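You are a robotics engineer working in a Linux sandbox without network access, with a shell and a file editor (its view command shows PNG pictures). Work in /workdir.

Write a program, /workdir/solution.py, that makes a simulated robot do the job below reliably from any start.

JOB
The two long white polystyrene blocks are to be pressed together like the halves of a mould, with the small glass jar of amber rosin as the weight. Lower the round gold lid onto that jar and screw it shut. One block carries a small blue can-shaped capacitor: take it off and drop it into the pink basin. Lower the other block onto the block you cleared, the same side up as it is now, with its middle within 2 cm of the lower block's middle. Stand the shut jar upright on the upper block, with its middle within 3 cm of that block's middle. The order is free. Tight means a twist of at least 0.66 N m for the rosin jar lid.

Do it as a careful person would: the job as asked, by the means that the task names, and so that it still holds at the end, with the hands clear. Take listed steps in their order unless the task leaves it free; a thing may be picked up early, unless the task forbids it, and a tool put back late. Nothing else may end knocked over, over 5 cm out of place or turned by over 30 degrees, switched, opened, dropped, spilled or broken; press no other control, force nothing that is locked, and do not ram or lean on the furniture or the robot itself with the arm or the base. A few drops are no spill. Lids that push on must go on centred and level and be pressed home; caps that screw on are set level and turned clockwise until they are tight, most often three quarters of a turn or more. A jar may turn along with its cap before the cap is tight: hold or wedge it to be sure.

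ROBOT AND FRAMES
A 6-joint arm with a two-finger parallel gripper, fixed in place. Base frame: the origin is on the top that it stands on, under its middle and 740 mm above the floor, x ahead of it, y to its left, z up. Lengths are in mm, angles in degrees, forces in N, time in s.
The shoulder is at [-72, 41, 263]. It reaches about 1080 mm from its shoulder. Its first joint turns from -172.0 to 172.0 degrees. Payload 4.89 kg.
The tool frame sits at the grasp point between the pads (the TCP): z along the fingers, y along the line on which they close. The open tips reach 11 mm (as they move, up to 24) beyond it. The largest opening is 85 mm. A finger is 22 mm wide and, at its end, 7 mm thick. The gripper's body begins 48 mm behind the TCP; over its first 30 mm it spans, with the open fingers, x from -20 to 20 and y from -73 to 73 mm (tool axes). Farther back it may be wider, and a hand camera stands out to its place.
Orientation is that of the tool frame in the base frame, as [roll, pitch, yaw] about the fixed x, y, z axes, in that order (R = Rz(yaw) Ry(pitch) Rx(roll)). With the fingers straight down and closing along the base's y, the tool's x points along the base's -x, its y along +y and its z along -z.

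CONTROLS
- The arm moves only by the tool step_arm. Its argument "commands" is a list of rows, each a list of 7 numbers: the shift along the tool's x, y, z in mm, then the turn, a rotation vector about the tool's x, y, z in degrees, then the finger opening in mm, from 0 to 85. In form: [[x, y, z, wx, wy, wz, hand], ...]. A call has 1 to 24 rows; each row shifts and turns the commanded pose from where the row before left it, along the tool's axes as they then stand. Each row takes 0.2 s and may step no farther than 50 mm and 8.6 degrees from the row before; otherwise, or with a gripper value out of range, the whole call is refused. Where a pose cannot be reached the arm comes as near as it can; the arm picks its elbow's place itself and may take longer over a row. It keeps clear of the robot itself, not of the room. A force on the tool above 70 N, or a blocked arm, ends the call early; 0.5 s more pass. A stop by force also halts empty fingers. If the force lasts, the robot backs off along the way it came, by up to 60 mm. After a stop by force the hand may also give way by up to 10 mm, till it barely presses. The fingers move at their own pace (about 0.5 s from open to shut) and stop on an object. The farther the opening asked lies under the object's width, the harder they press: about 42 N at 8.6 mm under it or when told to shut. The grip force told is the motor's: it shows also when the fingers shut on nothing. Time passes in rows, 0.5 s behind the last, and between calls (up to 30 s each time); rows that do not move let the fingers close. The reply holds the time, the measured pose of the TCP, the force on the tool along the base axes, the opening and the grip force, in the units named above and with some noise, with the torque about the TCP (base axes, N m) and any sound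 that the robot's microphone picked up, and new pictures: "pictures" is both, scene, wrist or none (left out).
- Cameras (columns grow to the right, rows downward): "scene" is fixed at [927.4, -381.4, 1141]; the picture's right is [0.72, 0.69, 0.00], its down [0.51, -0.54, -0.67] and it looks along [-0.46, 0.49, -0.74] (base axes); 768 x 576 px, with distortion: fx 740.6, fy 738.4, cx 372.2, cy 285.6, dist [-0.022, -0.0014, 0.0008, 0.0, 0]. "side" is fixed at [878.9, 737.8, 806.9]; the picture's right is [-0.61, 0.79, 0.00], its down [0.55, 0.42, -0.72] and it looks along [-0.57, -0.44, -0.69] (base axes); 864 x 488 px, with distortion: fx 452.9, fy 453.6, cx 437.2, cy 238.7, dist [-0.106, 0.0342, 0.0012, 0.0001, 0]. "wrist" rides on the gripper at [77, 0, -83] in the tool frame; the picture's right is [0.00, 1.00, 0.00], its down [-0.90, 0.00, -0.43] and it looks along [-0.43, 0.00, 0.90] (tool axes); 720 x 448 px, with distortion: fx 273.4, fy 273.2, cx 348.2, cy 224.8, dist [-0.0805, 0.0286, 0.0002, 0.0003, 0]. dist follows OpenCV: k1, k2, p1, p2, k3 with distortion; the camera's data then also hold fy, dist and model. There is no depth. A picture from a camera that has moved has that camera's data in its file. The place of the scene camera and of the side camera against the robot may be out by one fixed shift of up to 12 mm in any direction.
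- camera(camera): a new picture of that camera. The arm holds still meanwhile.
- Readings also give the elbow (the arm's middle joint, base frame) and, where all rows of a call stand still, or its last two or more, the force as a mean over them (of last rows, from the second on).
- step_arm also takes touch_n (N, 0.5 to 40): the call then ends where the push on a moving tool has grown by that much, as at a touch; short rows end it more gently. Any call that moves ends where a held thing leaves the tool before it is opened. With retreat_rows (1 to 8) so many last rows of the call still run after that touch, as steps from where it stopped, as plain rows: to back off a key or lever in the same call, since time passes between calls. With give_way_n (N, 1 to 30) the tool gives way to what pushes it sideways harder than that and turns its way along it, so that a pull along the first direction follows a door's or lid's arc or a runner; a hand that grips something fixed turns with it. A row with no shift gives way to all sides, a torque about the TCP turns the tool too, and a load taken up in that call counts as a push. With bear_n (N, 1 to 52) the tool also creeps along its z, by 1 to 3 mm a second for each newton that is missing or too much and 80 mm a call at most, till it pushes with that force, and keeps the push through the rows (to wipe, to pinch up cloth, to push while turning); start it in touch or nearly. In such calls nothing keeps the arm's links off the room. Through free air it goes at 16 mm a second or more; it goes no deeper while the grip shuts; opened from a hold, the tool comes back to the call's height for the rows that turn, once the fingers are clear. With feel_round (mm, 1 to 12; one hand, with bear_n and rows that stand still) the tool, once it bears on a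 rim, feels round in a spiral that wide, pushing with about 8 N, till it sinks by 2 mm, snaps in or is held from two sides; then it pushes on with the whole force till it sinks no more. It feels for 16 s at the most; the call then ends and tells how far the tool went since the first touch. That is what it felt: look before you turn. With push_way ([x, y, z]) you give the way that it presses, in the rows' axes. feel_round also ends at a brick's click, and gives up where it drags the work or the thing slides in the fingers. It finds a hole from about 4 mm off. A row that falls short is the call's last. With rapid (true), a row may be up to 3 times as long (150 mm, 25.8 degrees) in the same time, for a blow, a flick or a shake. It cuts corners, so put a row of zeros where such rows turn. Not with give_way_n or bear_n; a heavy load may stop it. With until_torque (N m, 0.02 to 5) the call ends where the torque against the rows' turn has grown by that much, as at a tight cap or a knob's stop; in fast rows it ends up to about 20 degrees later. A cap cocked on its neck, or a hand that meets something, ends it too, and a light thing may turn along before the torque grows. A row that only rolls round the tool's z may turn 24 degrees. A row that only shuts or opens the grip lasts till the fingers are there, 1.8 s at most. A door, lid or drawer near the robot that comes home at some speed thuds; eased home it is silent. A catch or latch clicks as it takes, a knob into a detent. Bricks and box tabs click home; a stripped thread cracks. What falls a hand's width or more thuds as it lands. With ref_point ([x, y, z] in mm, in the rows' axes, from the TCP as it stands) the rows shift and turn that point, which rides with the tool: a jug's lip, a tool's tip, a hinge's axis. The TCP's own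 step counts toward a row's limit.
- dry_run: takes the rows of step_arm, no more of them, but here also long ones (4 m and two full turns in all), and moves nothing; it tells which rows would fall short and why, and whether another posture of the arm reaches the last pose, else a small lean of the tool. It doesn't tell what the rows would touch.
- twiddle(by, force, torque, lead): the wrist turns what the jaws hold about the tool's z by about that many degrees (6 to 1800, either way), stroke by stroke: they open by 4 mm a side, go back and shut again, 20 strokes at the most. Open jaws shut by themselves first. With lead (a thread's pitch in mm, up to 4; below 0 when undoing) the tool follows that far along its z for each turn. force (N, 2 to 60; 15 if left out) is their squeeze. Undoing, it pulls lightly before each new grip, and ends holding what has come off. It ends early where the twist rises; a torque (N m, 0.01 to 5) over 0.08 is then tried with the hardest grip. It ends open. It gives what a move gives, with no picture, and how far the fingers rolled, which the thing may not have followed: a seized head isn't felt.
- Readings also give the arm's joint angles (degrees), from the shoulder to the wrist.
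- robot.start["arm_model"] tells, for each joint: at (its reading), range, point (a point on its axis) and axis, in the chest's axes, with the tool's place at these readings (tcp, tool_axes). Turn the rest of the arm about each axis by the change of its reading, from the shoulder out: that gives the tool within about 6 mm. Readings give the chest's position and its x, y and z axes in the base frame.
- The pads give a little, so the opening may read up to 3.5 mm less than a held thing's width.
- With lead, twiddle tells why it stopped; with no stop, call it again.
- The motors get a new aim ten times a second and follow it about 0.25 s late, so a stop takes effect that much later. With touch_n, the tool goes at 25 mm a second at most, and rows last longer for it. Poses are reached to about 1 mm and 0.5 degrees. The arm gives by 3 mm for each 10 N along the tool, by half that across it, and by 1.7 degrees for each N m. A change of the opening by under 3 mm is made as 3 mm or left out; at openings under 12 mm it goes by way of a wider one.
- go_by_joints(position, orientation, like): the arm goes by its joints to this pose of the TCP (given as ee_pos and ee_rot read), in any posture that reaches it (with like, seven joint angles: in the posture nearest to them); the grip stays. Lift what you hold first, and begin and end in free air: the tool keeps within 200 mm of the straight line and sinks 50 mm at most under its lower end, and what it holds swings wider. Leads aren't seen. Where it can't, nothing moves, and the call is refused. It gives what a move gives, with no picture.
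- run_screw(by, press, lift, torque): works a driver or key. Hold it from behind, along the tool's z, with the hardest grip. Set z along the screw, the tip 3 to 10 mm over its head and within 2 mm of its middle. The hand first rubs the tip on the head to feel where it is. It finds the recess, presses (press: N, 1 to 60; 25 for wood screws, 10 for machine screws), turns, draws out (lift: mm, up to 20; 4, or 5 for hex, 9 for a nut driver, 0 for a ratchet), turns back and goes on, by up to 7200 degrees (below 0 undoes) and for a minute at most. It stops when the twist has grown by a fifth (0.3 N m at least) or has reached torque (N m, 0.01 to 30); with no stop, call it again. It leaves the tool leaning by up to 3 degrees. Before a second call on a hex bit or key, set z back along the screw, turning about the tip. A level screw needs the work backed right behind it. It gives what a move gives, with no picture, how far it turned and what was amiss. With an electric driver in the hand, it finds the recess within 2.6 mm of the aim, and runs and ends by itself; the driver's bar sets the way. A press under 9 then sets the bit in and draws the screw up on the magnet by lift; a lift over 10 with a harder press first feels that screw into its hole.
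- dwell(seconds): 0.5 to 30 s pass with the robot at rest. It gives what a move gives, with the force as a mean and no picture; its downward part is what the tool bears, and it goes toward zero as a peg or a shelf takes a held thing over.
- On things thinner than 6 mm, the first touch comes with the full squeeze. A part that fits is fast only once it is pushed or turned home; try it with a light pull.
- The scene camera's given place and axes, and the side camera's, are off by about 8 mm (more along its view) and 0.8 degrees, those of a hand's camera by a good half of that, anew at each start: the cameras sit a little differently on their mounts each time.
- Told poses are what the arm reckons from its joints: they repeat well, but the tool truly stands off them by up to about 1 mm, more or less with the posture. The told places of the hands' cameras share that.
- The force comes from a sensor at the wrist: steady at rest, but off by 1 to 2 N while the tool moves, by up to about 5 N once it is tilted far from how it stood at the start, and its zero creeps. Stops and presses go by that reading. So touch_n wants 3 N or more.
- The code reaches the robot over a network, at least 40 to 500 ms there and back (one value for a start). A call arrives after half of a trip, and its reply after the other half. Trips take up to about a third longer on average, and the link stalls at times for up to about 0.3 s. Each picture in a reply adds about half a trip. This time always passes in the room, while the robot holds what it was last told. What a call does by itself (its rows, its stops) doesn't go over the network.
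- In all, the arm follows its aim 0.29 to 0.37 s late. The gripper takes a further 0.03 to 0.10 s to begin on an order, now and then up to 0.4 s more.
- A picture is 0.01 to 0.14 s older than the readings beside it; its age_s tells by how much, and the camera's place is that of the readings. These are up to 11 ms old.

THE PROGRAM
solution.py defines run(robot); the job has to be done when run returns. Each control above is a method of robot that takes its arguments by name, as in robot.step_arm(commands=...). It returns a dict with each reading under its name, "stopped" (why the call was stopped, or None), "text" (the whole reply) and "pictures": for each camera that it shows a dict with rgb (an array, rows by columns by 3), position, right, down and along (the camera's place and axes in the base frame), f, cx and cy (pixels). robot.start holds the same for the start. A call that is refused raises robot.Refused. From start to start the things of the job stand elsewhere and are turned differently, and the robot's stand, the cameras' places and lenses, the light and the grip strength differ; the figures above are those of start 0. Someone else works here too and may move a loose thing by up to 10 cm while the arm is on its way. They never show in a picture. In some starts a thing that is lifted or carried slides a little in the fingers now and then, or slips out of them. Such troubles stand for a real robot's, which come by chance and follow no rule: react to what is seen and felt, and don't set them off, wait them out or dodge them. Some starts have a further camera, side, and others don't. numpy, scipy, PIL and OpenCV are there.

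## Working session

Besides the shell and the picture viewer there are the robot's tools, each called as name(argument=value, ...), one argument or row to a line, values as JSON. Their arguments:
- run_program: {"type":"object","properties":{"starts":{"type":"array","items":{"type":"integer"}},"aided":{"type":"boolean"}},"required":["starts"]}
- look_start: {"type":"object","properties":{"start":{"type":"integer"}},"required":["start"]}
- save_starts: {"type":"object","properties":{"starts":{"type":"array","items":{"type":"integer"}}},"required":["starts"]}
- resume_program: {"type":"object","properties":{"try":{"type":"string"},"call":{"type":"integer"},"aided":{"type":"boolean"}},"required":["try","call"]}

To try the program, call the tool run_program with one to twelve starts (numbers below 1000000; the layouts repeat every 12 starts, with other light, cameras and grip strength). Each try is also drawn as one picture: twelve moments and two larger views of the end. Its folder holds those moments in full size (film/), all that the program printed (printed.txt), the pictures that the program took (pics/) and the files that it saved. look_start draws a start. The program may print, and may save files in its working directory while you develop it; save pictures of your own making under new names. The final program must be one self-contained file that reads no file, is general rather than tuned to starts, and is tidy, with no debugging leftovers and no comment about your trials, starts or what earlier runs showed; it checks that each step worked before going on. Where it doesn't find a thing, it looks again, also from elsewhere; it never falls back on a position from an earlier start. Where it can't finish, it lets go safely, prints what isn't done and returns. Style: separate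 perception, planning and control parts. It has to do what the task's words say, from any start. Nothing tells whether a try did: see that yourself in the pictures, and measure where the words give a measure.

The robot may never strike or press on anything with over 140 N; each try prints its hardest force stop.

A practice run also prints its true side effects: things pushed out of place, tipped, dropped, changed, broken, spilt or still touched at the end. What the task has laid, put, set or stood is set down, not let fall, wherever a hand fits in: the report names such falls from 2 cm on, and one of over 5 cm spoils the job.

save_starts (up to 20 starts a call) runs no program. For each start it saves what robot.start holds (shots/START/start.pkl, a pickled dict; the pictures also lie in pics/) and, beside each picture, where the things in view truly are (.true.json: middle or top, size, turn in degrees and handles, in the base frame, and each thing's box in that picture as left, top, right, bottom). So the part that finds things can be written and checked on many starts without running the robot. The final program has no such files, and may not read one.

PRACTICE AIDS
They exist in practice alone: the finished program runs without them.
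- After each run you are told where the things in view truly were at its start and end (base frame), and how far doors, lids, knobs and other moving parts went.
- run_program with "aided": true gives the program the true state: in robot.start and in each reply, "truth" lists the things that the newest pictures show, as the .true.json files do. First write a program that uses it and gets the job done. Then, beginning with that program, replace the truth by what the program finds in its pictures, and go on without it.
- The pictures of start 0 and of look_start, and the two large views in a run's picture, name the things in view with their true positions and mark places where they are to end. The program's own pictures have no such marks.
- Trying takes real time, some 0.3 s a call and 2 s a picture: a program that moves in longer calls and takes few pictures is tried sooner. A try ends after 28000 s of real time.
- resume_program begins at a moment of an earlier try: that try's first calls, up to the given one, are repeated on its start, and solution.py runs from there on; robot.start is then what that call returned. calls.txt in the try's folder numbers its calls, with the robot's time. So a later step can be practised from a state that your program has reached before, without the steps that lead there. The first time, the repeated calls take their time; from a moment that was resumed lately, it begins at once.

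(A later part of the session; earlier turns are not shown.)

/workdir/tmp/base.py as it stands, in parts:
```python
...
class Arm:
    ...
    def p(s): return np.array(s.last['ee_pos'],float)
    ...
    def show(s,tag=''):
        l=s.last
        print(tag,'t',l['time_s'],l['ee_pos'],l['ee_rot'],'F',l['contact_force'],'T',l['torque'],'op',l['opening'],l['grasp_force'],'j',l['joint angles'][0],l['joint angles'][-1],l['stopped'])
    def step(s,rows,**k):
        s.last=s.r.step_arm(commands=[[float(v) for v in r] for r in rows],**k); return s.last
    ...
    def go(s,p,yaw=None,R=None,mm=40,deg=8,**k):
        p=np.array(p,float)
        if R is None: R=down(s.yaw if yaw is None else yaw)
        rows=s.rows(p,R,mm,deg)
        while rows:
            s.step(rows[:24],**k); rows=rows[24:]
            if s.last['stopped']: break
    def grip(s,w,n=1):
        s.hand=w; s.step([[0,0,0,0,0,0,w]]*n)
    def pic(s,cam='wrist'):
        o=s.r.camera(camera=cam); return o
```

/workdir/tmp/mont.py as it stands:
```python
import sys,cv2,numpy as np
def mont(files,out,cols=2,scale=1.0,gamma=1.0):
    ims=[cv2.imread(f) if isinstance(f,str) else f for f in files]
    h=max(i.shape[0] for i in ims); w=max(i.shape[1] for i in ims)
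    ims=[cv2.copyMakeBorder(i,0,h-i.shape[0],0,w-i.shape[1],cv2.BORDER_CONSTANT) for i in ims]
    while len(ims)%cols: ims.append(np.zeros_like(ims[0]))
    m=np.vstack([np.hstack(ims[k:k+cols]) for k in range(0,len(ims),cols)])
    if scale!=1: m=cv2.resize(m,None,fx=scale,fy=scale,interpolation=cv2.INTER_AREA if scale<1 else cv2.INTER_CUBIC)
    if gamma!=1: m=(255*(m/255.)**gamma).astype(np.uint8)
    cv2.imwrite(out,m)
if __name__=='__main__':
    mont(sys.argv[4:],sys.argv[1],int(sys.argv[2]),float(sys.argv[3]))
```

run_program(
  starts=[4],
  aided=true,
)

```text
start 4: the program ran to its end; ended at 70 s after 51 calls; force stops 0; side effects: none; picture: runs/005_start4/film.png
truly, at the start (base frame, mm): rosin jar middle [469.0, 533.0, 21.0], turned -53.0 degrees; dead capacitor middle [368.0, 368.0, 108.0], turned -135.0 degrees; scrap basin middle [392.0, -24.0, 52.0], turned -135.0 degrees; polystyrene packing block middle [276.0, 286.0, 45.0], turned -135.0 degrees; polystyrene packing block middle [368.0, 368.0, 45.0], turned -135.0 degrees
truly, at the end (base frame, mm): rosin jar middle [469.0, 534.0, 21.0], turned 80.0 degrees; dead capacitor middle [368.0, 368.0, 108.0], turned -135.0 degrees; scrap basin middle [392.0, -24.0, 52.0], turned -135.0 degrees; polystyrene packing block middle [276.0, 286.0, 45.0], turned -135.0 degrees; polystyrene packing block middle [368.0, 368.0, 45.0], turned -135.0 degrees; rosin jar lid middle [469.0, 534.0, 39.0], turned -26.0 degrees; memory stick middle [483.0, 250.0, 35.0], turned -135.0 degrees; usb hub middle [463.0, 230.0, 9.0], turned -135.0 degrees; reversing camera lead middle [747.0, 347.0, 4.0]; up arrow key middle [788.0, 369.0, 14.0], slid to -0.0 (shut 0.0, open 1.0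); enter key middle [798.0, 381.0, 14.0], slid to -0.0 (shut 0.0, open 1.0); slash key middle [789.0, 360.0, 14.0], slid to -0.0 (shut 0.0, open 1.0); forward arrow key middle [799.0, 371.0, 14.0], slid to -0.0 (shut 0.0, open 1.0); close bracket key middle [791.0, 350.0, 14.0], slid to -0.0 (shut 0.0, open 1.0); quote key middle [800.0, 362.0, 14.0], slid to -0.0 (shut 0.0, open 1.0); back arrow key middle [810.0, 373.0, 14.0], slid to -0.0 (shut 0.0, open 1.0)
truly, parts that move: up arrow key slides from 0 (shut) to 1 (open) mm: -0 at the start, -0 to -0 on the way, -0 at the end; enter key slides from 0 (shut) to 1 (open) mm: -0 at the start, -0 to -0 on the way, -0 at the end; slash key slides from 0 (shut) to 1 (open) mm: -0 at the start, -0 to -0 on the way, -0 at the end; forward arrow key slides from 0 (shut) to 1 (open) mm: -0 at the start, -0 to -0 on the way, -0 at the end; close bracket key slides from 0 (shut) to 1 (open) mm: -0 at the start, -0 to -0 on the way, -0 at the end; quote key slides from 0 (shut) to 1 (open) mm: -0 at the start, -0 to -0 on the way, -0 at the end; back arrow key slides from 0 (shut) to 1 (open) mm: -0 at the start, -0 to -0 on the way, -0 at the end; del key slides from 0 (shut) to 1 (open) mm: -0 at the start, -0 to -0 on the way, -0 at the end
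 -55.0, 0), ([470.0, 533.0, 40.0], -98.0, 0)]
turn t 40.0 [469.7, 533.3, 54.9] [179.9, -0.2, -32.6] F [1.8, -1.0, 8.6] T [-0.2, 0.0, 0.05] op 56.8 40.4 j 41.1 -106.3 None
    [([470.0, 533.0, 21.0], -55.0, 0), ([470.0, 533.0, 40.0], -123.0, 0)]
turn t 42.4 [469.8, 533.1, 54.7] [-179.9, -0.2, -56.8] F [0.7, -1.4, 10.9] T [-0.29, 0.2, 0.06] op 56.8 40.6 j 41.0 -82.2 None
    [([470.0, 533.0, 21.0], -56.0, 0), ([470.0, 533.0, 39.0], -147.0, 1)]
turn t 44.7 [469.4, 532.9, 54.3] [179.7, -0.1, -80.7] F [-2.2, -2.2, 11.1] T [-0.19, 0.26, 0.08] op 56.8 41.1 j 41.0 -58.4 None
    [([469.0, 533.0, 21.0], -66.0, 0), ([469.0, 533.0, 39.0], -171.0, 0)]
turn t 47.0 [469.1, 533.2, 54.4] [180.0, -0.2, -104.5] F [-0.4, -2.8, 8.4] T [-0.07, 0.22, 0.08] op 56.8 40.5 j 41.1 -34.4 None
    [([469.0, 533.0, 21.0], -89.0, 0), ([469.0, 533.0, 39.0], 166.0, 1)]
turn t 49.2 [469.0, 534.1, 54.4] [179.8, 0.2, -128.6] F [-1.1, -1.8, 8.6] T [0.13, 0.28, 0.07] op 56.8 40.8 j 41.0 -10.4 None
    [([469.0, 534.0, 21.0], -113.0, 0), ([469.0, 534.0, 39.0], 141.0, 0)]
turn t 51.5 [469.0, 534.1, 54.3] [179.7, 0.3, -152.5] F [-2.9, -0.5, 8.9] T [0.16, 0.19, 0.05] op 56.8 40.9 j 41.0 13.5 None
    [([469.0, 534.0, 20.0], -137.0, 0), ([469.0, 534.0, 39.0], 118.0, 0)]
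turn t 53.8 [469.4, 533.6, 54.3] [179.7, 0.2, -176.7] F [-1.4, -0.3, 10.5] T [0.1, -0.05, 0.05] op 56.8 41.0 j 41.0 37.7 None
    [([469.0, 534.0, 20.0], -161.0, 0), ([469.0, 534.0, 39.0], 93.0, 0)]
turn t 56.0 [469.7, 533.9, 54.3] [179.7, 0.2, 159.3] F [-0.9, -0.4, 11.2] T [0.04, -0.01, 0.03] op 56.8 41.0 j 41.0 61.8 None
    [([470.0, 534.0, 20.0], 175.0, 0), ([470.0, 534.0, 39.0], 69.0, 0)]
turn t 58.4 [469.9, 533.8, 54.3] [179.5, 0.1, 135.2] F [0.0, 1.3, 9.1] T [-0.06, -0.01, 0.01] op 56.8 41.0 j 41.0 85.8 None
    [([470.0, 534.0, 21.0], 151.0, 0), ([470.0, 534.0, 39.0], 45.0, 0)]
turn t 60.7 [470.0, 533.6, 54.3] [179.6, 0.1, 111.1] F [0.8, -0.5, 9.2] T [0.01, -0.05, 0.04] op 56.8 40.9 j 41.1 110.0 None
    [([470.0, 534.0, 20.0], 127.0, 0), ([470.0, 534.0, 39.0], 21.0, 0)]
turn t 62.9 [469.6, 533.4, 54.3] [179.5, -0.2, 87.3] F [0.0, 0.4, 9.4] T [0.01, 0.0, 0.06] op 56.8 40.9 j 41.1 133.8 None
    [([470.0, 533.0, 20.0], 104.0, 0), ([470.0, 533.0, 39.0], -3.0, 0)]
turn t 65.2 [469.1, 534.0, 54.1] [179.6, -0.2, 63.5] F [-0.9, 0.7, 9.3] T [0.03, -0.1, 0.07] op 56.8 40.4 j 41.1 157.6 None
    [([469.0, 534.0, 20.0], 80.0, 0), ([469.0, 534.0, 39.0], -26.0, 0)]
    [([469.0, 534.0, 21.0], 80.0, 0), ([469.0, 534.0, 39.0], -26.0, 0)]
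```

```bash
cd /workdir; head -18 runs/005_start4/printed.txt
```

```text
touch t 14.5 [580.2, 509.3, 18.1] [-179.8, -0.1, -45.2] F [-0.3, -0.3, 0.9] T [-0.02, 0.01, 0.01] op 64.4 0.6 j 33.8 -101.0 stopped in row 15: the force on the tool changed by as much as was asked; the commanded pose now lies on the row's line, as far along as the tool got
at lid t 16.0 [580.2, 509.3, 18.1] [-179.7, -0.1, -45.2] F [-0.3, -0.3, 0.2] T [0.0, 0.01, 0.01] op 64.4 0.2 j 33.8 -101.0 None
grip t 18.9 [579.3, 508.6, 20.1] [179.7, 0.3, -44.7] F [0.2, 0.3, 0.1] T [-0.04, 0.05, 0.0] op 56.8 40.9 j 33.7 -101.6 None
    [([469.0, 533.0, 21.0], -53.0, 0), ([579.0, 509.0, 5.0], -135.0, 0)]
lifted t 22.1 [580.8, 509.0, 99.5] [-179.8, -0.1, -45.2] F [-0.1, 0.6, -0.6] T [-0.08, 0.0, 0.0] op 56.8 41.1 j 33.8 -101.1 None
    [([469.0, 533.0, 21.0], -53.0, 0), ([581.0, 509.0, 84.0], -135.0, 1)]
over jar t 29.0 [469.2, 533.2, 70.7] [-179.8, 0.2, 15.0] F [-0.4, -0.1, 0.6] T [0.02, -0.05, 0.01] op 56.8 40.4 j 40.9 -154.1 None
    [([469.0, 533.0, 21.0], -53.0, 0), ([469.0, 533.0, 55.0], -75.0, 1)]
touch t 32.1 [469.4, 533.2, 55.5] [-179.9, 0.2, 15.0] F [0.5, 0.9, 0.1] T [-0.16, 0.07, -0.01] op 56.8 41.2 j 40.9 -154.1 stopped in row 10: the force on the tool changed by as much as was asked; the commanded pose now lies on the row's line, as far along as the tool got
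rest t 33.6 [469.4, 533.2, 55.5] [180.0, 0.2, 15.0] F [0.0, 0.5, 0.1] T [-0.11, -0.02, 0.0] op 56.8 40.7 j 40.9 -154.1 None
    [([469.0, 533.0, 21.0], -53.0, 1), ([469.0, 533.0, 40.0], -75.0, 1)]
bear t 35.8 [469.4, 533.6, 55.2] [179.8, -0.1, 15.0] F [-2.2, -1.2, 9.3] T [-0.32, 0.03, -0.06] op 56.8 40.8 j 41.1 -153.9 None
turn t 37.7 [469.9, 533.4, 55.1] [179.7, -0.3, -8.4] F [1.4, -1.4, 10.4] T [-0.12, 0.13, 0.04] op 56.8 40.5 j 41.1 -130.5 None
    [([470.0, 533.0, 21.0], -55.0, 0), ([470.0, 533.0, 40.0], -98.0, 0)]
turn t 40.0 [469.7, 533.3, 54.9] [179.9, -0.2, -32.6] F [1.8, -1.0, 8.6] T [-0.2, 0.0, 0.05] op 56.8 40.4 j 41.1 -106.3 None
    [([470.0, 533.0, 21.0], -55.0, 0), ([470.0, 533.0, 40.0], -123.0, 0)]
turn t 42.4 [469.8, 533.1, 54.7] [-179.9, -0.2, -56.8] F [0.7, -1.4, 10.9] T [-0.29, 0.2, 0.06] op 56.8 40.6 j 41.0 -82.2 None
    [([470.0, 533.0, 21.0], -56.0, 0), ([470.0, 533.0, 39.0], -147.0, 1)]
```

```bash
cd /workdir; sed -n 20,34p runs/005_start4/calls.txt | tr '\n' ';'; cat tmp/base.py > solution.py; cat >> solution.py <<'E'
def run(robot):
    a=Arm(robot); a.hand=45
    def still(n=3,**k): a.step([[0,0,0,0,0,0,a.hand]]*n,**k)
    def tr():
        t=[t for t in a.pic()['truth'] if 'rosin' in t['name']]; print('   ',[(q['centre'],q['yaw'],q['tilt']) for q in t])
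    a.show('start'); a.hand=0
    for F in (20,35,52):
        still(8,bear_n=F); a.show('bear'); tr()
        for i in range(2):
            a.step([[0,0,0,0,0,4,a.hand]]*6,bear_n=F,until_torque=0.9); a.show('turn'); tr()
    a.step([[0,0,0,0,0,12,a.hand]]*3,bear_n=52,until_torque=0.9); a.show('fast'); tr()
    still(8,bear_n=52); a.show('still'); tr()
    a.grip(80,3); a.go(a.p+[0,0,80]); tr()
E
```

```text
20 33.6 s step_arm;21 33.8 s camera;22 35.8 s step_arm;23 37.7 s step_arm;24 38.0 s camera;25 40.0 s step_arm;26 40.3 s camera;27 42.4 s step_arm;28 42.7 s camera;29 44.7 s step_arm;30 44.9 s camera;31 47.0 s step_arm;32 47.2 s camera;33 49.2 s step_arm;34 49.5 s camera;
```

resume_program(
  try="005_start4",
  call=31,
  aided=true,
)

```text
start 4: the program ran to its end; ended at 82 s after 25 calls; force stops 0; side effects: none; picture: runs/006_start4/film.png
truly, at the start (base frame, mm): rosin jar middle [469.0, 533.0, 21.0], turned -53.0 degrees; dead capacitor middle [368.0, 368.0, 108.0], turned -135.0 degrees; scrap basin middle [392.0, -24.0, 52.0], turned -135.0 degrees; polystyrene packing block middle [276.0, 286.0, 45.0], turned -135.0 degrees; polystyrene packing block middle [368.0, 368.0, 45.0], turned -135.0 degrees
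truly, at the end (base frame, mm): rosin jar middle [473.0, 535.0, 21.0], turned 99.0 degrees; dead capacitor middle [368.0, 368.0, 108.0], turned -135.0 degrees; scrap basin middle [392.0, -24.0, 52.0], turned -135.0 degrees; polystyrene packing block middle [276.0, 286.0, 45.0], turned -135.0 degrees; polystyrene packing block middle [368.0, 368.0, 45.0], turned -135.0 degrees; rosin jar lid middle [473.0, 535.0, 39.0], turned -14.0 degrees; memory stick middle [483.0, 250.0, 35.0], turned -135.0 degrees; usb hub middle [463.0, 230.0, 9.0], turned -135.0 degrees; reversing camera lead middle [747.0, 347.0, 4.0]; up arrow key middle [788.0, 369.0, 14.0], slid to -0.0 (shut 0.0, open 1.0); enter key middle [798.0, 381.0, 14.0], slid to -0.0 (shut 0.0, open 1.0); slash key middle [789.0, 360.0, 14.0], slid to -0.0 (shut 0.0, open 1.0); forward arrow key middle [799.0, 371.0, 14.0], slid to -0.0 (shut 0.0, open 1.0); close bracket key middle [791.0, 350.0, 14.0], slid to -0.0 (shut 0.0, open 1.0); quote key middle [800.0, 362.0, 14.0], slid to -0.0 (shut 0.0, open 1.0); back arrow key middle [810.0, 373.0, 14.0], slid to -0.0 (shut 0.0, open 1.0)
truly, parts that move: up arrow key slides from 0 (shut) to 1 (open) mm: -0 at the start, -0 to -0 on the way, -0 at the end; enter key slides from 0 (shut) to 1 (open) mm: -0 at the start, -0 to -0 on the way, -0 at the end; slash key slides from 0 (shut) to 1 (open) mm: -0 at the start, -0 to -0 on the way, -0 at the end; forward arrow key slides from 0 (shut) to 1 (open) mm: -0 at the start, -0 to -0 on the way, -0 at the end; close bracket key slides from 0 (shut) to 1 (open) mm: -0 at the start, -0 to -0 on the way, -0 at the end; quote key slides from 0 (shut) to 1 (open) mm: -0 at the start, -0 to -0 on the way, -0 at the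 end; back arrow key slides from 0 (shut) to 1 (open) mm: -0 at the start, -0 to -0 on the way, -0 at the end; del key slides from 0 (shut) to 1 (open) mm: -0 at the start, -0 to -0 on the way, -0 at the end
start t 47.0 [469.1, 533.2, 54.4] [180.0, -0.2, -104.5] F [-0.4, -2.8, 8.4] T [-0.07, 0.22, 0.08] op 56.8 40.7 j 41.1 -34.4 None
bear t 49.8 [469.7, 533.6, 54.4] [179.8, 0.0, -104.5] F [-2.8, -3.3, 19.7] T [-0.05, 0.41, 0.06] op 56.8 40.9 j 40.9 -34.5 None
    [([470.0, 534.0, 20.0], -89.0, 0), ([470.0, 534.0, 39.0], 166.0, 0)]
turn t 52.2 [469.7, 534.0, 54.3] [179.8, 0.3, -128.3] F [-3.0, -2.4, 19.4] T [0.04, 0.22, 0.17] op 56.8 41.0 j 40.9 -10.8 None
    [([470.0, 534.0, 20.0], -110.0, 0), ([470.0, 534.0, 39.0], 142.0, 0)]
turn t 54.7 [470.0, 535.2, 54.1] [179.6, 0.5, -152.1] F [-2.7, 1.6, 20.1] T [0.05, 0.0, 0.18] op 56.8 41.0 j 41.0 13.1 None
    [([470.0, 535.0, 20.0], -134.0, 0), ([470.0, 535.0, 39.0], 118.0, 0)]
bear t 57.6 [470.3, 535.4, 54.0] [179.7, 0.5, -152.5] F [-4.4, -2.1, 36.1] T [-0.07, 0.08, 0.01] op 56.8 40.6 j 41.0 13.5 None
    [([470.0, 535.0, 20.0], -134.0, 0), ([470.0, 535.0, 39.0], 118.0, 0)]
turn t 60.5 [472.1, 536.0, 54.0] [179.5, 1.1, -176.0] F [0.7, 1.2, 34.0] T [-0.1, 0.01, 0.34] op 56.8 40.9 j 41.1 37.1 None
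    [([472.0, 536.0, 20.0], -153.0, 0), ([472.0, 536.0, 39.0], 94.0, 0)]
turn t 62.9 [472.7, 535.8, 53.8] [179.1, 0.7, 160.1] F [1.4, 1.4, 34.3] T [-0.25, -0.08, 0.36] op 56.8 40.6 j 41.0 61.0 None
    [([473.0, 536.0, 20.0], -177.0, 0), ([473.0, 536.0, 39.0], 70.0, 0)]
bear t 65.8 [472.9, 535.8, 47.7] [179.5, 0.7, 159.3] F [-1.8, -0.8, 51.1] T [-0.48, 0.16, 0.0] op 56.8 40.9 j 41.1 61.8 None
    [([473.0, 536.0, 20.0], -177.0, 0), ([473.0, 536.0, 39.0], 70.0, 0)]
turn t 69.1 [474.3, 535.5, 47.4] [179.6, 0.6, 136.0] F [3.4, -4.5, 53.2] T [-0.55, 0.39, 0.49] op 56.8 41.0 j 41.1 85.1 None
    [([475.0, 536.0, 20.0], 159.0, 0), ([474.0, 536.0, 39.0], 47.0, 0)]
turn t 71.6 [474.1, 534.3, 47.1] [179.5, 0.2, 112.2] F [2.6, -5.0, 50.7] T [-0.45, 0.35, 0.46] op 56.8 40.7 j 40.9 108.7 None
    [([474.0, 534.0, 20.0], 136.0, 0), ([474.0, 534.0, 39.0], 23.0, 0)]
fast t 73.5 [473.3, 534.9, 47.3] [179.7, -0.2, 76.2] F [0.6, -7.6, 51.6] T [-0.23, 0.38, 0.57] op 56.8 40.5 j 40.9 144.7 None
    [([473.0, 535.0, 20.0], 100.0, 0), ([473.0, 535.0, 39.0], -13.0, 0)]
still t 76.4 [473.2, 535.4, 47.3] [179.7, -0.4, 75.2] F [0.3, -3.5, 53.2] T [-0.27, 0.42, 0.04] op 56.8 40.4 j 40.9 145.8 None
    [([473.0, 535.0, 20.0], 99.0, 0), ([473.0, 535.0, 39.0], -14.0, 0)]
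    [([473.0, 535.0, 21.0], 99.0, 0), ([473.0, 535.0, 39.0], -14.0, 0)]
```

```bash
cd /workdir; cat tmp/base.py > solution.py; cat >> solution.py <<'E'
def run(robot):
    a=Arm(robot); a.hand=0
    def still(n=3,**k): a.step([[0,0,0,0,0,0,a.hand]]*n,**k)
    def tr():
        t=[t for t in a.pic()['truth'] if 'rosin' in t['name']]; 
        return [(q['centre'],q['yaw'],q['tilt']) for q in t], (t[1]['yaw']-t[0]['yaw']+180)%360-180 if len(t)==2 else None
    def scan(F,ts):
        still(6,bear_n=F)
        for T in ts:
            a.step([[0,0,0,0,0,3,a.hand]]*10,bear_n=F,until_torque=T); l=a.last
            print(F,T,l['ee_pos'],l['contact_force'],l['torque'][2],l['joint angles'][-1],bool(l['stopped']),tr())
            a.step([[0,0,0,0,0,-.2,a.hand]]*2,bear_n=F); still(6,bear_n=F)
            if l['stopped']: break
    scan(30,[.45,.4,.35,.3])
    a.step([[0,0,-2,0,0,0,0]]*2); still()
    a.go(a.p+[0,0,130]); a.go(a.p,0)
    a.go([276,286,a.p[2]]); a.go([276,286,152]); a.go([276,286,135],mm=2,touch_n=4); a.show('set'); print(tr())
    scan(30,[.8,.7,.6,.5,.45,.4,.35,.3])
    a.grip(80,3); a.go(a.p+[0,0,80]); print(tr())
E
```

```text
(no output)
```

resume_program(
  try="005_start4",
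  call=31,
  aided=true,
)

```text
start 4: the program ran to its end; ended at 150 s after 57 calls; force stops 0; side effects: none; picture: runs/007_start4/film.png
truly, at the start (base frame, mm): rosin jar middle [469.0, 533.0, 21.0], turned -53.0 degrees; dead capacitor middle [368.0, 368.0, 108.0], turned -135.0 degrees; scrap basin middle [392.0, -24.0, 52.0], turned -135.0 degrees; polystyrene packing block middle [276.0, 286.0, 45.0], turned -135.0 degrees; polystyrene packing block middle [368.0, 368.0, 45.0], turned -135.0 degrees
truly, at the end (base frame, mm): rosin jar middle [279.0, 287.0, 21.0], turned 175.0 degrees; dead capacitor middle [333.0, 298.0, 12.0], turned -45.0 degrees; scrap basin middle [392.0, -24.0, 52.0], turned -135.0 degrees; polystyrene packing block middle [186.0, 266.0, 45.0], turned -157.0 degrees; polystyrene packing block middle [368.0, 368.0, 45.0], turned -135.0 degrees; rosin jar lid middle [279.0, 287.0, 39.0], turned 64.0 degrees; usb hub middle [463.0, 230.0, 9.0], turned -135.0 degrees; memory stick middle [483.0, 250.0, 35.0], turned -135.0 degrees; old heat sink middle [378.0, 12.0, 13.0], turned -150.0 degrees; hub cable middle [497.0, 50.0, 7.0]; scrap circuit board middle [424.0, -24.0, 9.0], turned -110.0 degrees; sponge middle [180.0, -53.0, 16.0]; black wire offcut middle [491.0, -11.0, 63.0]; screen cable middle [550.0, 38.0, 7.0]; touch screen middle [642.0, 160.0, 25.0], turned -139.0 degrees; touch screen cable middle [559.0, 23.0, 11.0]
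truly, parts that move: up arrow key slides from 0 (shut) to 1 (open) mm: -0 at the start, -0 to -0 on the way, -0 at the end; enter key slides from 0 (shut) to 1 (open) mm: -0 at the start, -0 to -0 on the way, -0 at the end; slash key slides from 0 (shut) to 1 (open) mm: -0 at the start, -0 to -0 on the way, -0 at the end; forward arrow key slides from 0 (shut) to 1 (open) mm: -0 at the start, -0 to -0 on the way, -0 at the end; close bracket key slides from 0 (shut) to 1 (open) mm: -0 at the start, -0 to -0 on the way, -0 at the end; quote key slides from 0 (shut) to 1 (open) mm: -0 at the start, -0 to -0 on the way, -0 at the end; back arrow key slides from 0 (shut) to 1 (open) mm: -0 at the start, -0 to -0 on the way, -0 at the end
30 0.45 [471.2, 535.2, 53.9] [-1.7, -0.9, 30.8] 0.28 -5.2 False ([([471.0, 535.0, 20.0], -113.0, 0), ([471.0, 535.0, 39.0], 136.0, 0)], -111.0)
30 0.4 [471.6, 535.7, 54.0] [-1.2, 0.8, 30.3] 0.33 24.8 False ([([472.0, 536.0, 20.0], -142.0, 0), ([472.0, 536.0, 39.0], 106.0, 0)], -112.0)
30 0.35 [471.4, 535.8, 54.1] [-0.5, -0.8, 2.1] -0.01 30.7 True ([([471.0, 536.0, 21.0], -148.0, 0), ([471.0, 536.0, 39.0], 101.0, 0)], -111.0)
set t 85.7 [276.4, 286.1, 144.6] [-180.0, 0.1, -0.3] F [-0.3, 0.1, 0.7] T [0.02, -0.08, 0.01] op 56.8 40.6 j 30.9 -148.8 stopped in row 7: the force on the tool changed by as much as was asked; the commanded pose now lies on the row's line, as far along as the tool got
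([([276.0, 286.0, 111.0], 21.0, 1), ([276.0, 286.0, 129.0], -90.0, 1)], -111.0)
30 0.8 [280.6, 285.9, 136.4] [7.0, -4.4, 27.8] 0.26 -119.0 False ([([278.0, 285.0, 106.0], -8.0, 9), ([281.0, 286.0, 124.0], -119.0, 9)], -111.0)
30 0.7 [276.9, 285.7, 103.1] [0.8, -1.9, 12.0] 0.17 -89.6 False ([([274.0, 286.0, 73.0], -38.0, 9), ([277.0, 285.0, 91.0], -148.0, 9)], -110.0)
30 0.6 [279.6, 285.5, 102.3] [5.0, -7.0, 27.5] 0.45 -61.3 False ([([277.0, 287.0, 71.0], -67.0, 9), ([279.0, 285.0, 90.0], -178.0, 9)], -111.0)
30 0.5 [275.8, 286.1, 72.3] [-0.4, 0.4, -0.5] 0.02 -30.2 False ([([275.0, 288.0, 41.0], -97.0, 8), ([275.0, 286.0, 60.0], 152.0, 8)], -111.0)
30 0.45 [279.6, 287.5, 48.6] [2.9, 0.9, 28.8] 0.28 -0.8 False ([([280.0, 288.0, 20.0], -125.0, 0), ([280.0, 288.0, 39.0], 124.0, 0)], -111.0)
30 0.4 [279.3, 287.3, 48.6] [3.8, 0.7, 29.4] 0.26 28.8 False ([([279.0, 287.0, 20.0], -155.0, 0), ([279.0, 287.0, 39.0], 94.0, 0)], -111.0)
30 0.35 [278.8, 286.7, 48.6] [0.8, -2.0, 29.4] 0.26 58.2 False ([([279.0, 287.0, 20.0], 176.0, 0), ([279.0, 286.0, 39.0], 65.0, 0)], -111.0)
30 0.3 [278.9, 287.1, 48.8] [1.7, 1.6, 1.7] -0.01 59.7 True ([([279.0, 287.0, 21.0], 175.0, 0), ([279.0, 287.0, 39.0], 64.0, 0)], -111.0)
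([([279.0, 287.0, 21.0], 175.0, 0), ([279.0, 287.0, 39.0], 64.0, 0)], -111.0)
```

View /workdir/runs/007_start4/film.png

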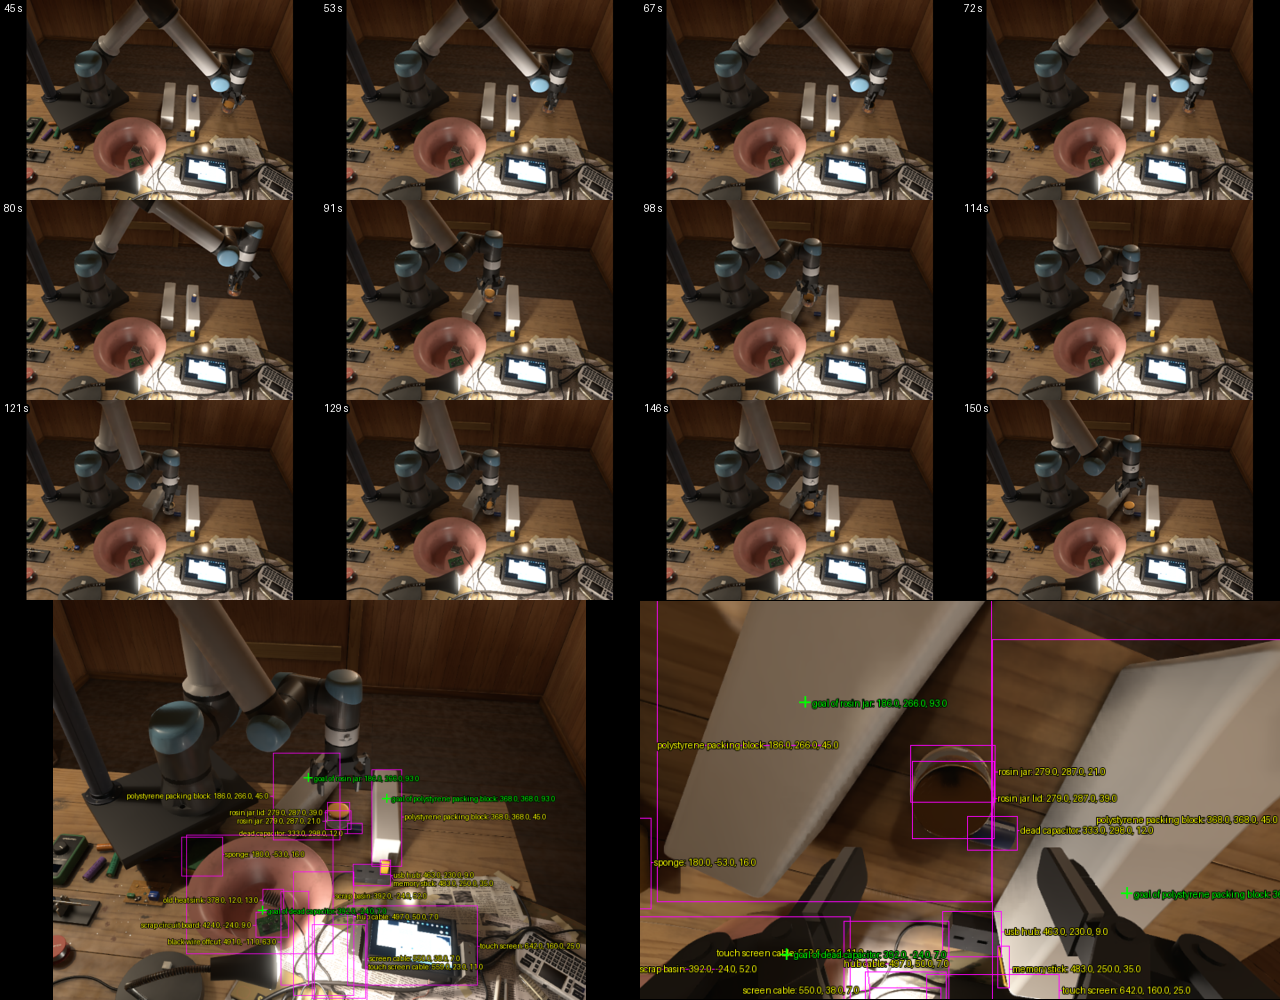

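```bash
cd /workdir; ls runs/007_start4/pics/*wrist.png | tr '\n' ' '; ls runs/007_start4/film;  python3 tmp/mont.py tmp/a.png 2 0.8 $(ls runs/007_start4/pics/*wrist.png | tail -11 | head -4)
```

```text
runs/007_start4/pics/044_wrist.png runs/007_start4/pics/049_wrist.png runs/007_start4/pics/054_wrist.png runs/007_start4/pics/067_wrist.png runs/007_start4/pics/071_wrist.png runs/007_start4/pics/076_wrist.png runs/007_start4/pics/081_wrist.png runs/007_start4/pics/086_wrist.png runs/007_start4/pics/091_wrist.png runs/007_start4/pics/096_wrist.png runs/007_start4/pics/101_wrist.png runs/007_start4/pics/105_wrist.png runs/007_start4/pics/111_wrist.png 00_45s.png
01_53s.png
02_67s.png
03_72s.png
04_80s.png
05_91s.png
06_98s.png
07_114s.png
08_121s.png
09_129s.png
10_146s.png
11_150s.png
```

View /workdir/tmp/a.png

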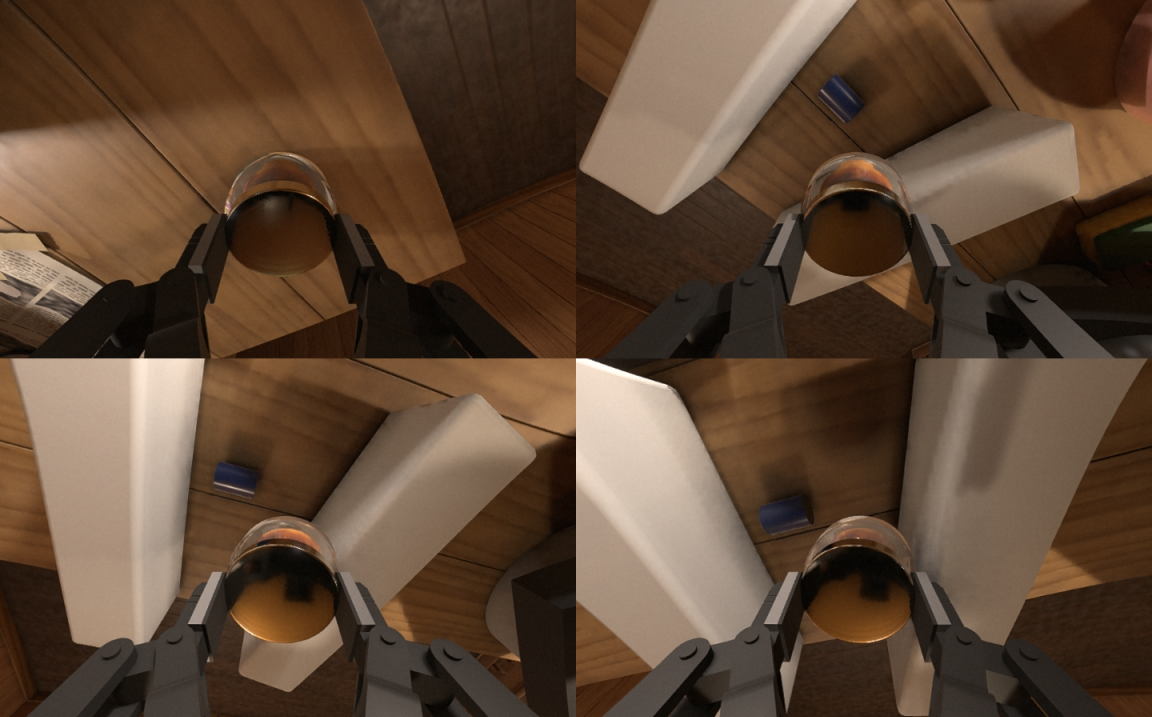

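```bash
cd /workdir; cat tmp/base.py > solution.py; cat >> solution.py <<'E'
def run(robot):
    a=Arm(robot); a.hand=0
    def still(n=3,**k): a.step([[0,0,0,0,0,0,a.hand]]*n,**k)
    def tr():
        t=[t for t in a.pic()['truth'] if 'rosin' in t['name']]; 
        return [(q['centre'],q['yaw'],q['tilt']) for q in t], (t[1]['yaw']-t[0]['yaw']+180)%360-180 if len(t)==2 else None
    def scan(F,ts):
        still(6,bear_n=F)
        for T in ts:
            a.step([[0,0,0,0,0,3,a.hand]]*10,bear_n=F,until_torque=T); l=a.last
            print(F,T,l['ee_pos'],l['contact_force'],l['torque'][2],l['joint angles'][-1],bool(l['stopped']),tr())
            a.step([[0,0,0,0,0,-.2,a.hand]]*2,bear_n=F); still(6,bear_n=F)
            if l['stopped']: break
    def blk():
        t=[t for t in a.pic()['truth'] if 'block' in t['name']]
        t=min(t,key=lambda t:t['centre'][0]); print(a.p,t); return t['centre'][:2]
    a.step([[0,0,-5,0,0,0,0]]*2); still()
    a.go(a.p+[0,0,250]); a.go(a.p,0); b=blk()
    for z in (300,250,200,170):
        a.go([*b,z]); b=blk()
    a.go([*b,152]); a.go([*b,135],mm=2,touch_n=4); a.show('set'); print(tr())
    scan(30,[.8,.7,.6,.5,.45,.4,.35,.3])
    a.grip(80,3); a.go(a.p+[0,0,80]); print(tr())
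E
```

```text
(no output)
```

resume_program(
  try="005_start4",
  call=31,
  aided=true,
)

```text
start 4: the program ran to its end; ended at 133 s after 52 calls; force stops 0; side effects: none; picture: runs/008_start4/film.png
truly, at the start (base frame, mm): rosin jar middle [469.0, 533.0, 21.0], turned -53.0 degrees; dead capacitor middle [368.0, 368.0, 108.0], turned -135.0 degrees; scrap basin middle [392.0, -24.0, 52.0], turned -135.0 degrees; polystyrene packing block middle [276.0, 286.0, 45.0], turned -135.0 degrees; polystyrene packing block middle [368.0, 368.0, 45.0], turned -135.0 degrees
truly, at the end (base frame, mm): rosin jar middle [279.0, 287.0, 111.0], turned 142.0 degrees; dead capacitor middle [368.0, 368.0, 108.0], turned -135.0 degrees; scrap basin middle [392.0, -24.0, 52.0], turned -135.0 degrees; polystyrene packing block middle [277.0, 289.0, 45.0], turned -137.0 degrees; polystyrene packing block middle [368.0, 368.0, 45.0], turned -135.0 degrees; rosin jar lid middle [279.0, 287.0, 129.0], turned 33.0 degrees; memory stick middle [483.0, 250.0, 35.0], turned -135.0 degrees; usb hub middle [463.0, 230.0, 9.0], turned -135.0 degrees; old heat sink middle [378.0, 12.0, 13.0], turned -150.0 degrees; hub cable middle [497.0, 50.0, 7.0]; black wire offcut middle [491.0, -11.0, 63.0]; sponge middle [180.0, -53.0, 16.0]; scrap circuit board middle [424.0, -24.0, 9.0], turned -110.0 degrees; screen cable middle [550.0, 38.0, 7.0]; touch screen middle [642.0, 160.0, 25.0], turned -139.0 degrees; touch screen cable middle [559.0, 23.0, 11.0]
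truly, parts that move: up arrow key slides from 0 (shut) to 1 (open) mm: -0 at the start, -0 to -0 on the way, -0 at the end; enter key slides from 0 (shut) to 1 (open) mm: -0 at the start, -0 to -0 on the way, -0 at the end; slash key slides from 0 (shut) to 1 (open) mm: -0 at the start, -0 to -0 on the way, -0 at the end; forward arrow key slides from 0 (shut) to 1 (open) mm: -0 at the start, -0 to -0 on the way, -0 at the end; close bracket key slides from 0 (shut) to 1 (open) mm: -0 at the start, -0 to -0 on the way, -0 at the end; quote key slides from 0 (shut) to 1 (open) mm: -0 at the start, -0 to -0 on the way, -0 at the end; back arrow key slides from 0 (shut) to 1 (open) mm: -0 at the start, -0 to -0 on the way, -0 at the end
[467.6 531.8 310. ] {'name': 'polystyrene packing block', 'centre': [276.0, 286.0, 45.0], 'size': [60.0, 260.0, 90.0], 'yaw': -135.0, 'tilt': 0, 'foot_top_z': [0.0, 90.0]}
[275.6 285.4 299.6] {'name': 'polystyrene packing block', 'centre': [276.0, 286.0, 45.0], 'size': [60.0, 260.0, 90.0], 'yaw': -135.0, 'tilt': 0, 'foot_top_z': [0.0, 90.0]}
[276.4 286.7 250.2] {'name': 'polystyrene packing block', 'centre': [276.0, 286.0, 45.0], 'size': [60.0, 260.0, 90.0], 'yaw': -135.0, 'tilt': 0, 'foot_top_z': [0.0, 90.0]}
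[275.4 285.8 200.4] {'name': 'polystyrene packing block', 'centre': [276.0, 286.0, 45.0], 'size': [60.0, 260.0, 90.0], 'yaw': -135.0, 'tilt': 0, 'foot_top_z': [0.0, 90.0]}
[276.1 286.2 170.3] {'name': 'polystyrene packing block', 'centre': [276.0, 286.0, 45.0], 'size': [60.0, 260.0, 90.0], 'yaw': -135.0, 'tilt': 0, 'foot_top_z': [0.0, 90.0]}
set t 66.8 [276.3, 286.3, 144.5] [-180.0, 0.1, -0.4] F [0.1, 0.2, -0.1] T [-0.02, 0.01, 0.01] op 56.8 41.0 j 31.0 -148.6 stopped in row 6: the force on the tool changed by as much as was asked; the commanded pose now lies on the row's line, as far along as the tool got
([([276.0, 286.0, 111.0], 15.0, 0), ([276.0, 286.0, 129.0], -90.0, 0)], -105.0)
30 0.8 [279.0, 286.8, 143.7] [0.2, -0.8, 30.3] 0.18 -119.1 False ([([279.0, 287.0, 110.0], -11.0, 0), ([279.0, 287.0, 128.0], -120.0, 0)], -109.0)
30 0.7 [278.6, 286.8, 143.7] [1.4, -2.2, 27.5] 0.15 -89.1 False ([([278.0, 287.0, 110.0], -41.0, 0), ([278.0, 287.0, 128.0], -150.0, 0)], -109.0)
30 0.6 [278.2, 286.6, 143.7] [-0.9, -2.4, 28.3] 0.16 -59.9 False ([([278.0, 287.0, 110.0], -70.0, 0), ([278.0, 287.0, 128.0], -179.0, 0)], -109.0)
30 0.5 [278.4, 287.1, 143.6] [-0.7, -1.0, 30.5] 0.17 -30.5 False ([([278.0, 287.0, 110.0], -100.0, 0), ([278.0, 287.0, 128.0], 151.0, 0)], -109.0)
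30 0.45 [278.2, 287.2, 143.6] [-1.0, 1.3, 29.9] 0.13 -1.0 False ([([278.0, 287.0, 110.0], -129.0, 0), ([278.0, 287.0, 128.0], 122.0, 0)], -109.0)
30 0.4 [278.1, 287.1, 143.5] [0.0, 0.2, 30.3] 0.13 28.9 False ([([278.0, 287.0, 110.0], -158.0, 0), ([278.0, 287.0, 128.0], 92.0, 0)], -110.0)
30 0.35 [278.8, 286.9, 143.6] [-0.2, 0.7, 27.1] 0.12 58.5 False ([([279.0, 287.0, 110.0], 172.0, 0), ([279.0, 287.0, 128.0], 62.0, 0)], -110.0)
30 0.3 [278.7, 286.8, 143.5] [0.1, 0.2, 27.5] 0.11 88.0 False ([([279.0, 287.0, 110.0], 142.0, 0), ([279.0, 287.0, 128.0], 33.0, 0)], -109.0)
([([279.0, 287.0, 111.0], 142.0, 0), ([279.0, 287.0, 129.0], 33.0, 0)], -109.0)
```

```bash
cd /workdir; cat tmp/base.py > solution.py; cat >> solution.py <<'E'
def run(robot):
    a=Arm(robot); a.hand=0
    def still(n=3,**k): a.step([[0,0,0,0,0,0,a.hand]]*n,**k)
    def tr():
        t=[t for t in a.pic()['truth'] if 'rosin' in t['name']]; 
        return [(q['centre'],q['yaw'],q['tilt']) for q in t], (t[1]['yaw']-t[0]['yaw']+180)%360-180 if len(t)==2 else None
    def sh(tag):
        l=a.last; print(tag,l['ee_pos'],l['contact_force'],l['torque'],'op',l['opening'],l['grasp_force'],l['joint angles'][-1],(l['stopped'] or '')[:50])
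    still(6,bear_n=25)
    for d in (2,2,-2,-2):
        a.step([[0,d,0,0,0,0,0]]*5,bear_n=25); sh('drag')
    a.step([[0,0,-4,0,0,0,0]]*2); still(); sh('free')
    a.grip(70,3); a.go(a.p+[0,0,30]); t=tr(); c=t[0][0][0][:2]; print(t)
    a.grip(44,3); a.go([*c,80],-30); still(); sh('above')
    a.go([*c,55],mm=2,touch_n=4); sh('touch')
    for dz in (9,6,2):
        a.step([[0,0,dz/3,0,0,0,44]]*3+[[0,0,0,0,0,0,44]]*3); sh('press')
    for i in range(4):
        a.step([[0,0,0,0,0,3,44]]*10); sh('turn'); print(tr())
        still(); sh('still')
        F=a.last['contact_force'][2]
        a.step([[0,0,np.clip((65-F)*.3,-3,1.5),0,0,0,44]]+[[0,0,0,0,0,0,44]]*3); sh('press')
    a.step([[0,0,-5,0,0,0,44]]*8); print(tr())
E
```

```text
(no output)
```

resume_program(
  try="005_start4",
  call=31,
  aided=true,
)

```text
start 4: the program ran to its end; ended at 108 s after 35 calls; force stops 0; side effects: none; picture: runs/009_start4/film.png
truly, at the start (base frame, mm): rosin jar middle [469.0, 533.0, 21.0], turned -53.0 degrees; dead capacitor middle [368.0, 368.0, 108.0], turned -135.0 degrees; scrap basin middle [392.0, -24.0, 52.0], turned -135.0 degrees; polystyrene packing block middle [276.0, 286.0, 45.0], turned -135.0 degrees; polystyrene packing block middle [368.0, 368.0, 45.0], turned -135.0 degrees
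truly, at the end (base frame, mm): rosin jar middle [470.0, 537.0, 21.0], turned 163.0 degrees; dead capacitor middle [368.0, 368.0, 108.0], turned -135.0 degrees; scrap basin middle [392.0, -24.0, 52.0], turned -135.0 degrees; polystyrene packing block middle [276.0, 286.0, 45.0], turned -135.0 degrees; polystyrene packing block middle [368.0, 368.0, 45.0], turned -135.0 degrees; rosin jar lid middle [470.0, 537.0, 39.0], turned 48.0 degrees; memory stick middle [483.0, 250.0, 35.0], turned -135.0 degrees; usb hub middle [463.0, 230.0, 9.0], turned -135.0 degrees; reversing camera lead middle [747.0, 347.0, 4.0]; up arrow key middle [788.0, 369.0, 14.0], slid to -0.0 (shut 0.0, open 1.0); enter key middle [798.0, 381.0, 14.0], slid to -0.0 (shut 0.0, open 1.0); slash key middle [789.0, 360.0, 14.0], slid to -0.0 (shut 0.0, open 1.0); forward arrow key middle [799.0, 371.0, 14.0], slid to -0.0 (shut 0.0, open 1.0); close bracket key middle [791.0, 350.0, 14.0], slid to -0.0 (shut 0.0, open 1.0); quote key middle [800.0, 362.0, 14.0], slid to -0.0 (shut 0.0, open 1.0); back arrow key middle [810.0, 373.0, 14.0], slid to -0.0 (shut 0.0, open 1.0)
truly, parts that move: up arrow key slides from 0 (shut) to 1 (open) mm: -0 at the start, -0 to -0 on the way, -0 at the end; enter key slides from 0 (shut) to 1 (open) mm: -0 at the start, -0 to -0 on the way, -0 at the end; slash key slides from 0 (shut) to 1 (open) mm: -0 at the start, -0 to -0 on the way, -0 at the end; forward arrow key slides from 0 (shut) to 1 (open) mm: -0 at the start, -0 to -0 on the way, -0 at the end; close bracket key slides from 0 (shut) to 1 (open) mm: -0 at the start, -0 to -0 on the way, -0 at the end; quote key slides from 0 (shut) to 1 (open) mm: -0 at the start, -0 to -0 on the way, -0 at the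 end; back arrow key slides from 0 (shut) to 1 (open) mm: -0 at the start, -0 to -0 on the way, -0 at the end
drag [463.1, 537.5, 54.2] [6.5, -3.0, 24.0] [-0.02, 0.32, 0.05] op 56.8 41.0 -33.8 
drag [454.4, 539.2, 54.5] [9.8, -3.0, 24.3] [0.02, 0.29, 0.02] op 56.8 40.1 -33.1 
drag [458.2, 538.4, 54.0] [-7.2, 3.1, 24.1] [0.01, 0.26, 0.01] op 56.8 40.7 -33.7 
drag [467.8, 536.1, 54.1] [-9.3, 1.7, 26.4] [-0.02, 0.27, 0.0] op 56.8 41.1 -34.4 
free [469.1, 534.4, 54.4] [-1.0, 2.5, 8.2] [0.03, 0.17, -0.02] op 56.8 41.0 -34.0 
([([469.0, 535.0, 21.0], -90.0, 0), ([469.0, 535.0, 39.0], 165.0, 0)], -105.0)
above [469.6, 534.7, 80.1] [-0.9, -0.3, -0.2] [0.05, -0.12, -0.01] op 44.0 0.0 -109.0 
touch [469.9, 534.8, 65.4] [-0.6, 0.1, 0.9] [-0.01, -0.08, 0.01] op 44.0 0.1 -108.9 stopped in row 10: the force on the tool changed b
press [470.0, 535.3, 64.6] [-2.4, -1.2, 18.0] [-0.18, 0.09, 0.0] op 44.8 3.6 -108.9 
press [470.3, 535.5, 64.7] [-5.5, -4.8, 31.8] [-0.23, 0.2, 0.0] op 43.2 11.2 -108.9 
press [470.9, 536.0, 64.6] [-6.2, -4.6, 35.2] [-0.32, 0.21, 0.0] op 43.2 11.3 -108.9 
turn [472.2, 537.3, 64.6] [0.3, -0.8, 34.8] [-0.17, 0.17, 0.29] op 42.8 10.6 -79.5 
([([471.0, 537.0, 20.0], -112.0, 0), ([471.0, 537.0, 39.0], 136.0, 0)], -112.0)
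still [472.2, 537.4, 64.6] [0.3, -0.7, 35.0] [-0.12, 0.18, 0.06] op 42.8 9.8 -78.9 
press [472.2, 537.4, 64.6] [-0.1, -0.9, 37.1] [-0.14, 0.2, 0.01] op 42.8 10.1 -78.8 
turn [472.4, 536.9, 64.6] [-0.1, -1.4, 37.3] [-0.13, 0.21, 0.31] op 42.8 10.6 -49.5 
([([472.0, 537.0, 20.0], -141.0, 0), ([472.0, 537.0, 39.0], 106.0, 0)], -113.0)
still [472.5, 537.0, 64.6] [-0.3, -0.9, 37.4] [-0.13, 0.19, 0.07] op 42.8 10.3 -49.0 
press [472.6, 537.2, 64.6] [-2.3, -3.7, 39.7] [-0.16, 0.26, 0.01] op 42.8 9.8 -48.9 
turn [472.5, 537.1, 64.5] [-0.9, -1.6, 40.1] [-0.13, 0.16, 0.35] op 43.2 11.0 -19.5 
([([472.0, 538.0, 20.0], -170.0, 0), ([472.0, 538.0, 39.0], 77.0, 0)], -113.0)
still [472.5, 537.2, 64.5] [-0.9, -1.2, 39.9] [-0.14, 0.15, 0.07] op 42.8 10.7 -18.9 
press [472.5, 537.4, 64.4] [-2.2, -1.9, 44.1] [-0.18, 0.16, 0.02] op 43.2 11.9 -18.8 
turn [474.1, 537.6, 61.5] [2.5, -2.0, 40.3] [-0.31, -0.05, 0.27] op 53.6 19.2 11.1 
([([474.0, 538.0, 20.0], 163.0, 0), ([474.0, 538.0, 39.0], 48.0, 0)], -115.0)
still [473.9, 537.8, 64.4] [1.8, -1.1, 41.7] [-0.39, -0.05, 0.01] op 43.2 10.7 11.3 
press [473.9, 537.5, 63.5] [1.1, -1.2, 43.2] [-0.33, 0.03, 0.02] op 44.8 12.3 11.4 
([([470.0, 537.0, 21.0], 163.0, 0), ([470.0, 537.0, 39.0], 48.0, 0)], -115.0)
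```

```bash
cd /workdir; cat tmp/base.py > solution.py; cat >> solution.py <<'E'
def run(robot):
    a=Arm(robot); a.hand=0
    def still(n=3,**k): a.step([[0,0,0,0,0,0,a.hand]]*n,**k)
    def tr():
        t=[t for t in a.pic()['truth'] if 'rosin' in t['name']]; 
        return [(q['centre'],q['yaw'],q['tilt']) for q in t], (t[1]['yaw']-t[0]['yaw']+180)%360-180 if len(t)==2 else None
    def sh(tag):
        l=a.last; print(tag,l['ee_pos'],l['contact_force'],l['torque'],'op',l['opening'],l['grasp_force'],l['joint angles'][-1],(l['stopped'] or '')[:50])
    a.step([[0,0,-3,0,0,0,0]]*2); still(); sh('free')
    a.grip(70,3); a.go(a.p+[0,0,30]); t=tr(); c=t[0][0][0][:2]; print(t)
    W=32
    a.grip(W,3); a.go([*c,80],-30); still(); sh('above')
    a.go([*c,55],mm=2,touch_n=4); sh('touch')
    still(12,bear_n=50); sh('bear')
    for i,G in enumerate((55,60,64,66,66)):
        for k in range(2):
            F=a.last['contact_force'][2]
            a.step([[0,0,np.clip((G-F)*.35,-3,3),0,0,0,W]]+[[0,0,0,0,0,0,W]]*3); sh('press')
        a.step([[0,0,0,0,0,3,W]]*8); sh('turn'); print(tr())
        still(); 
    a.step([[0,0,-5,0,0,0,W]]*10); print(tr())
E
```

```text
(no output)
```

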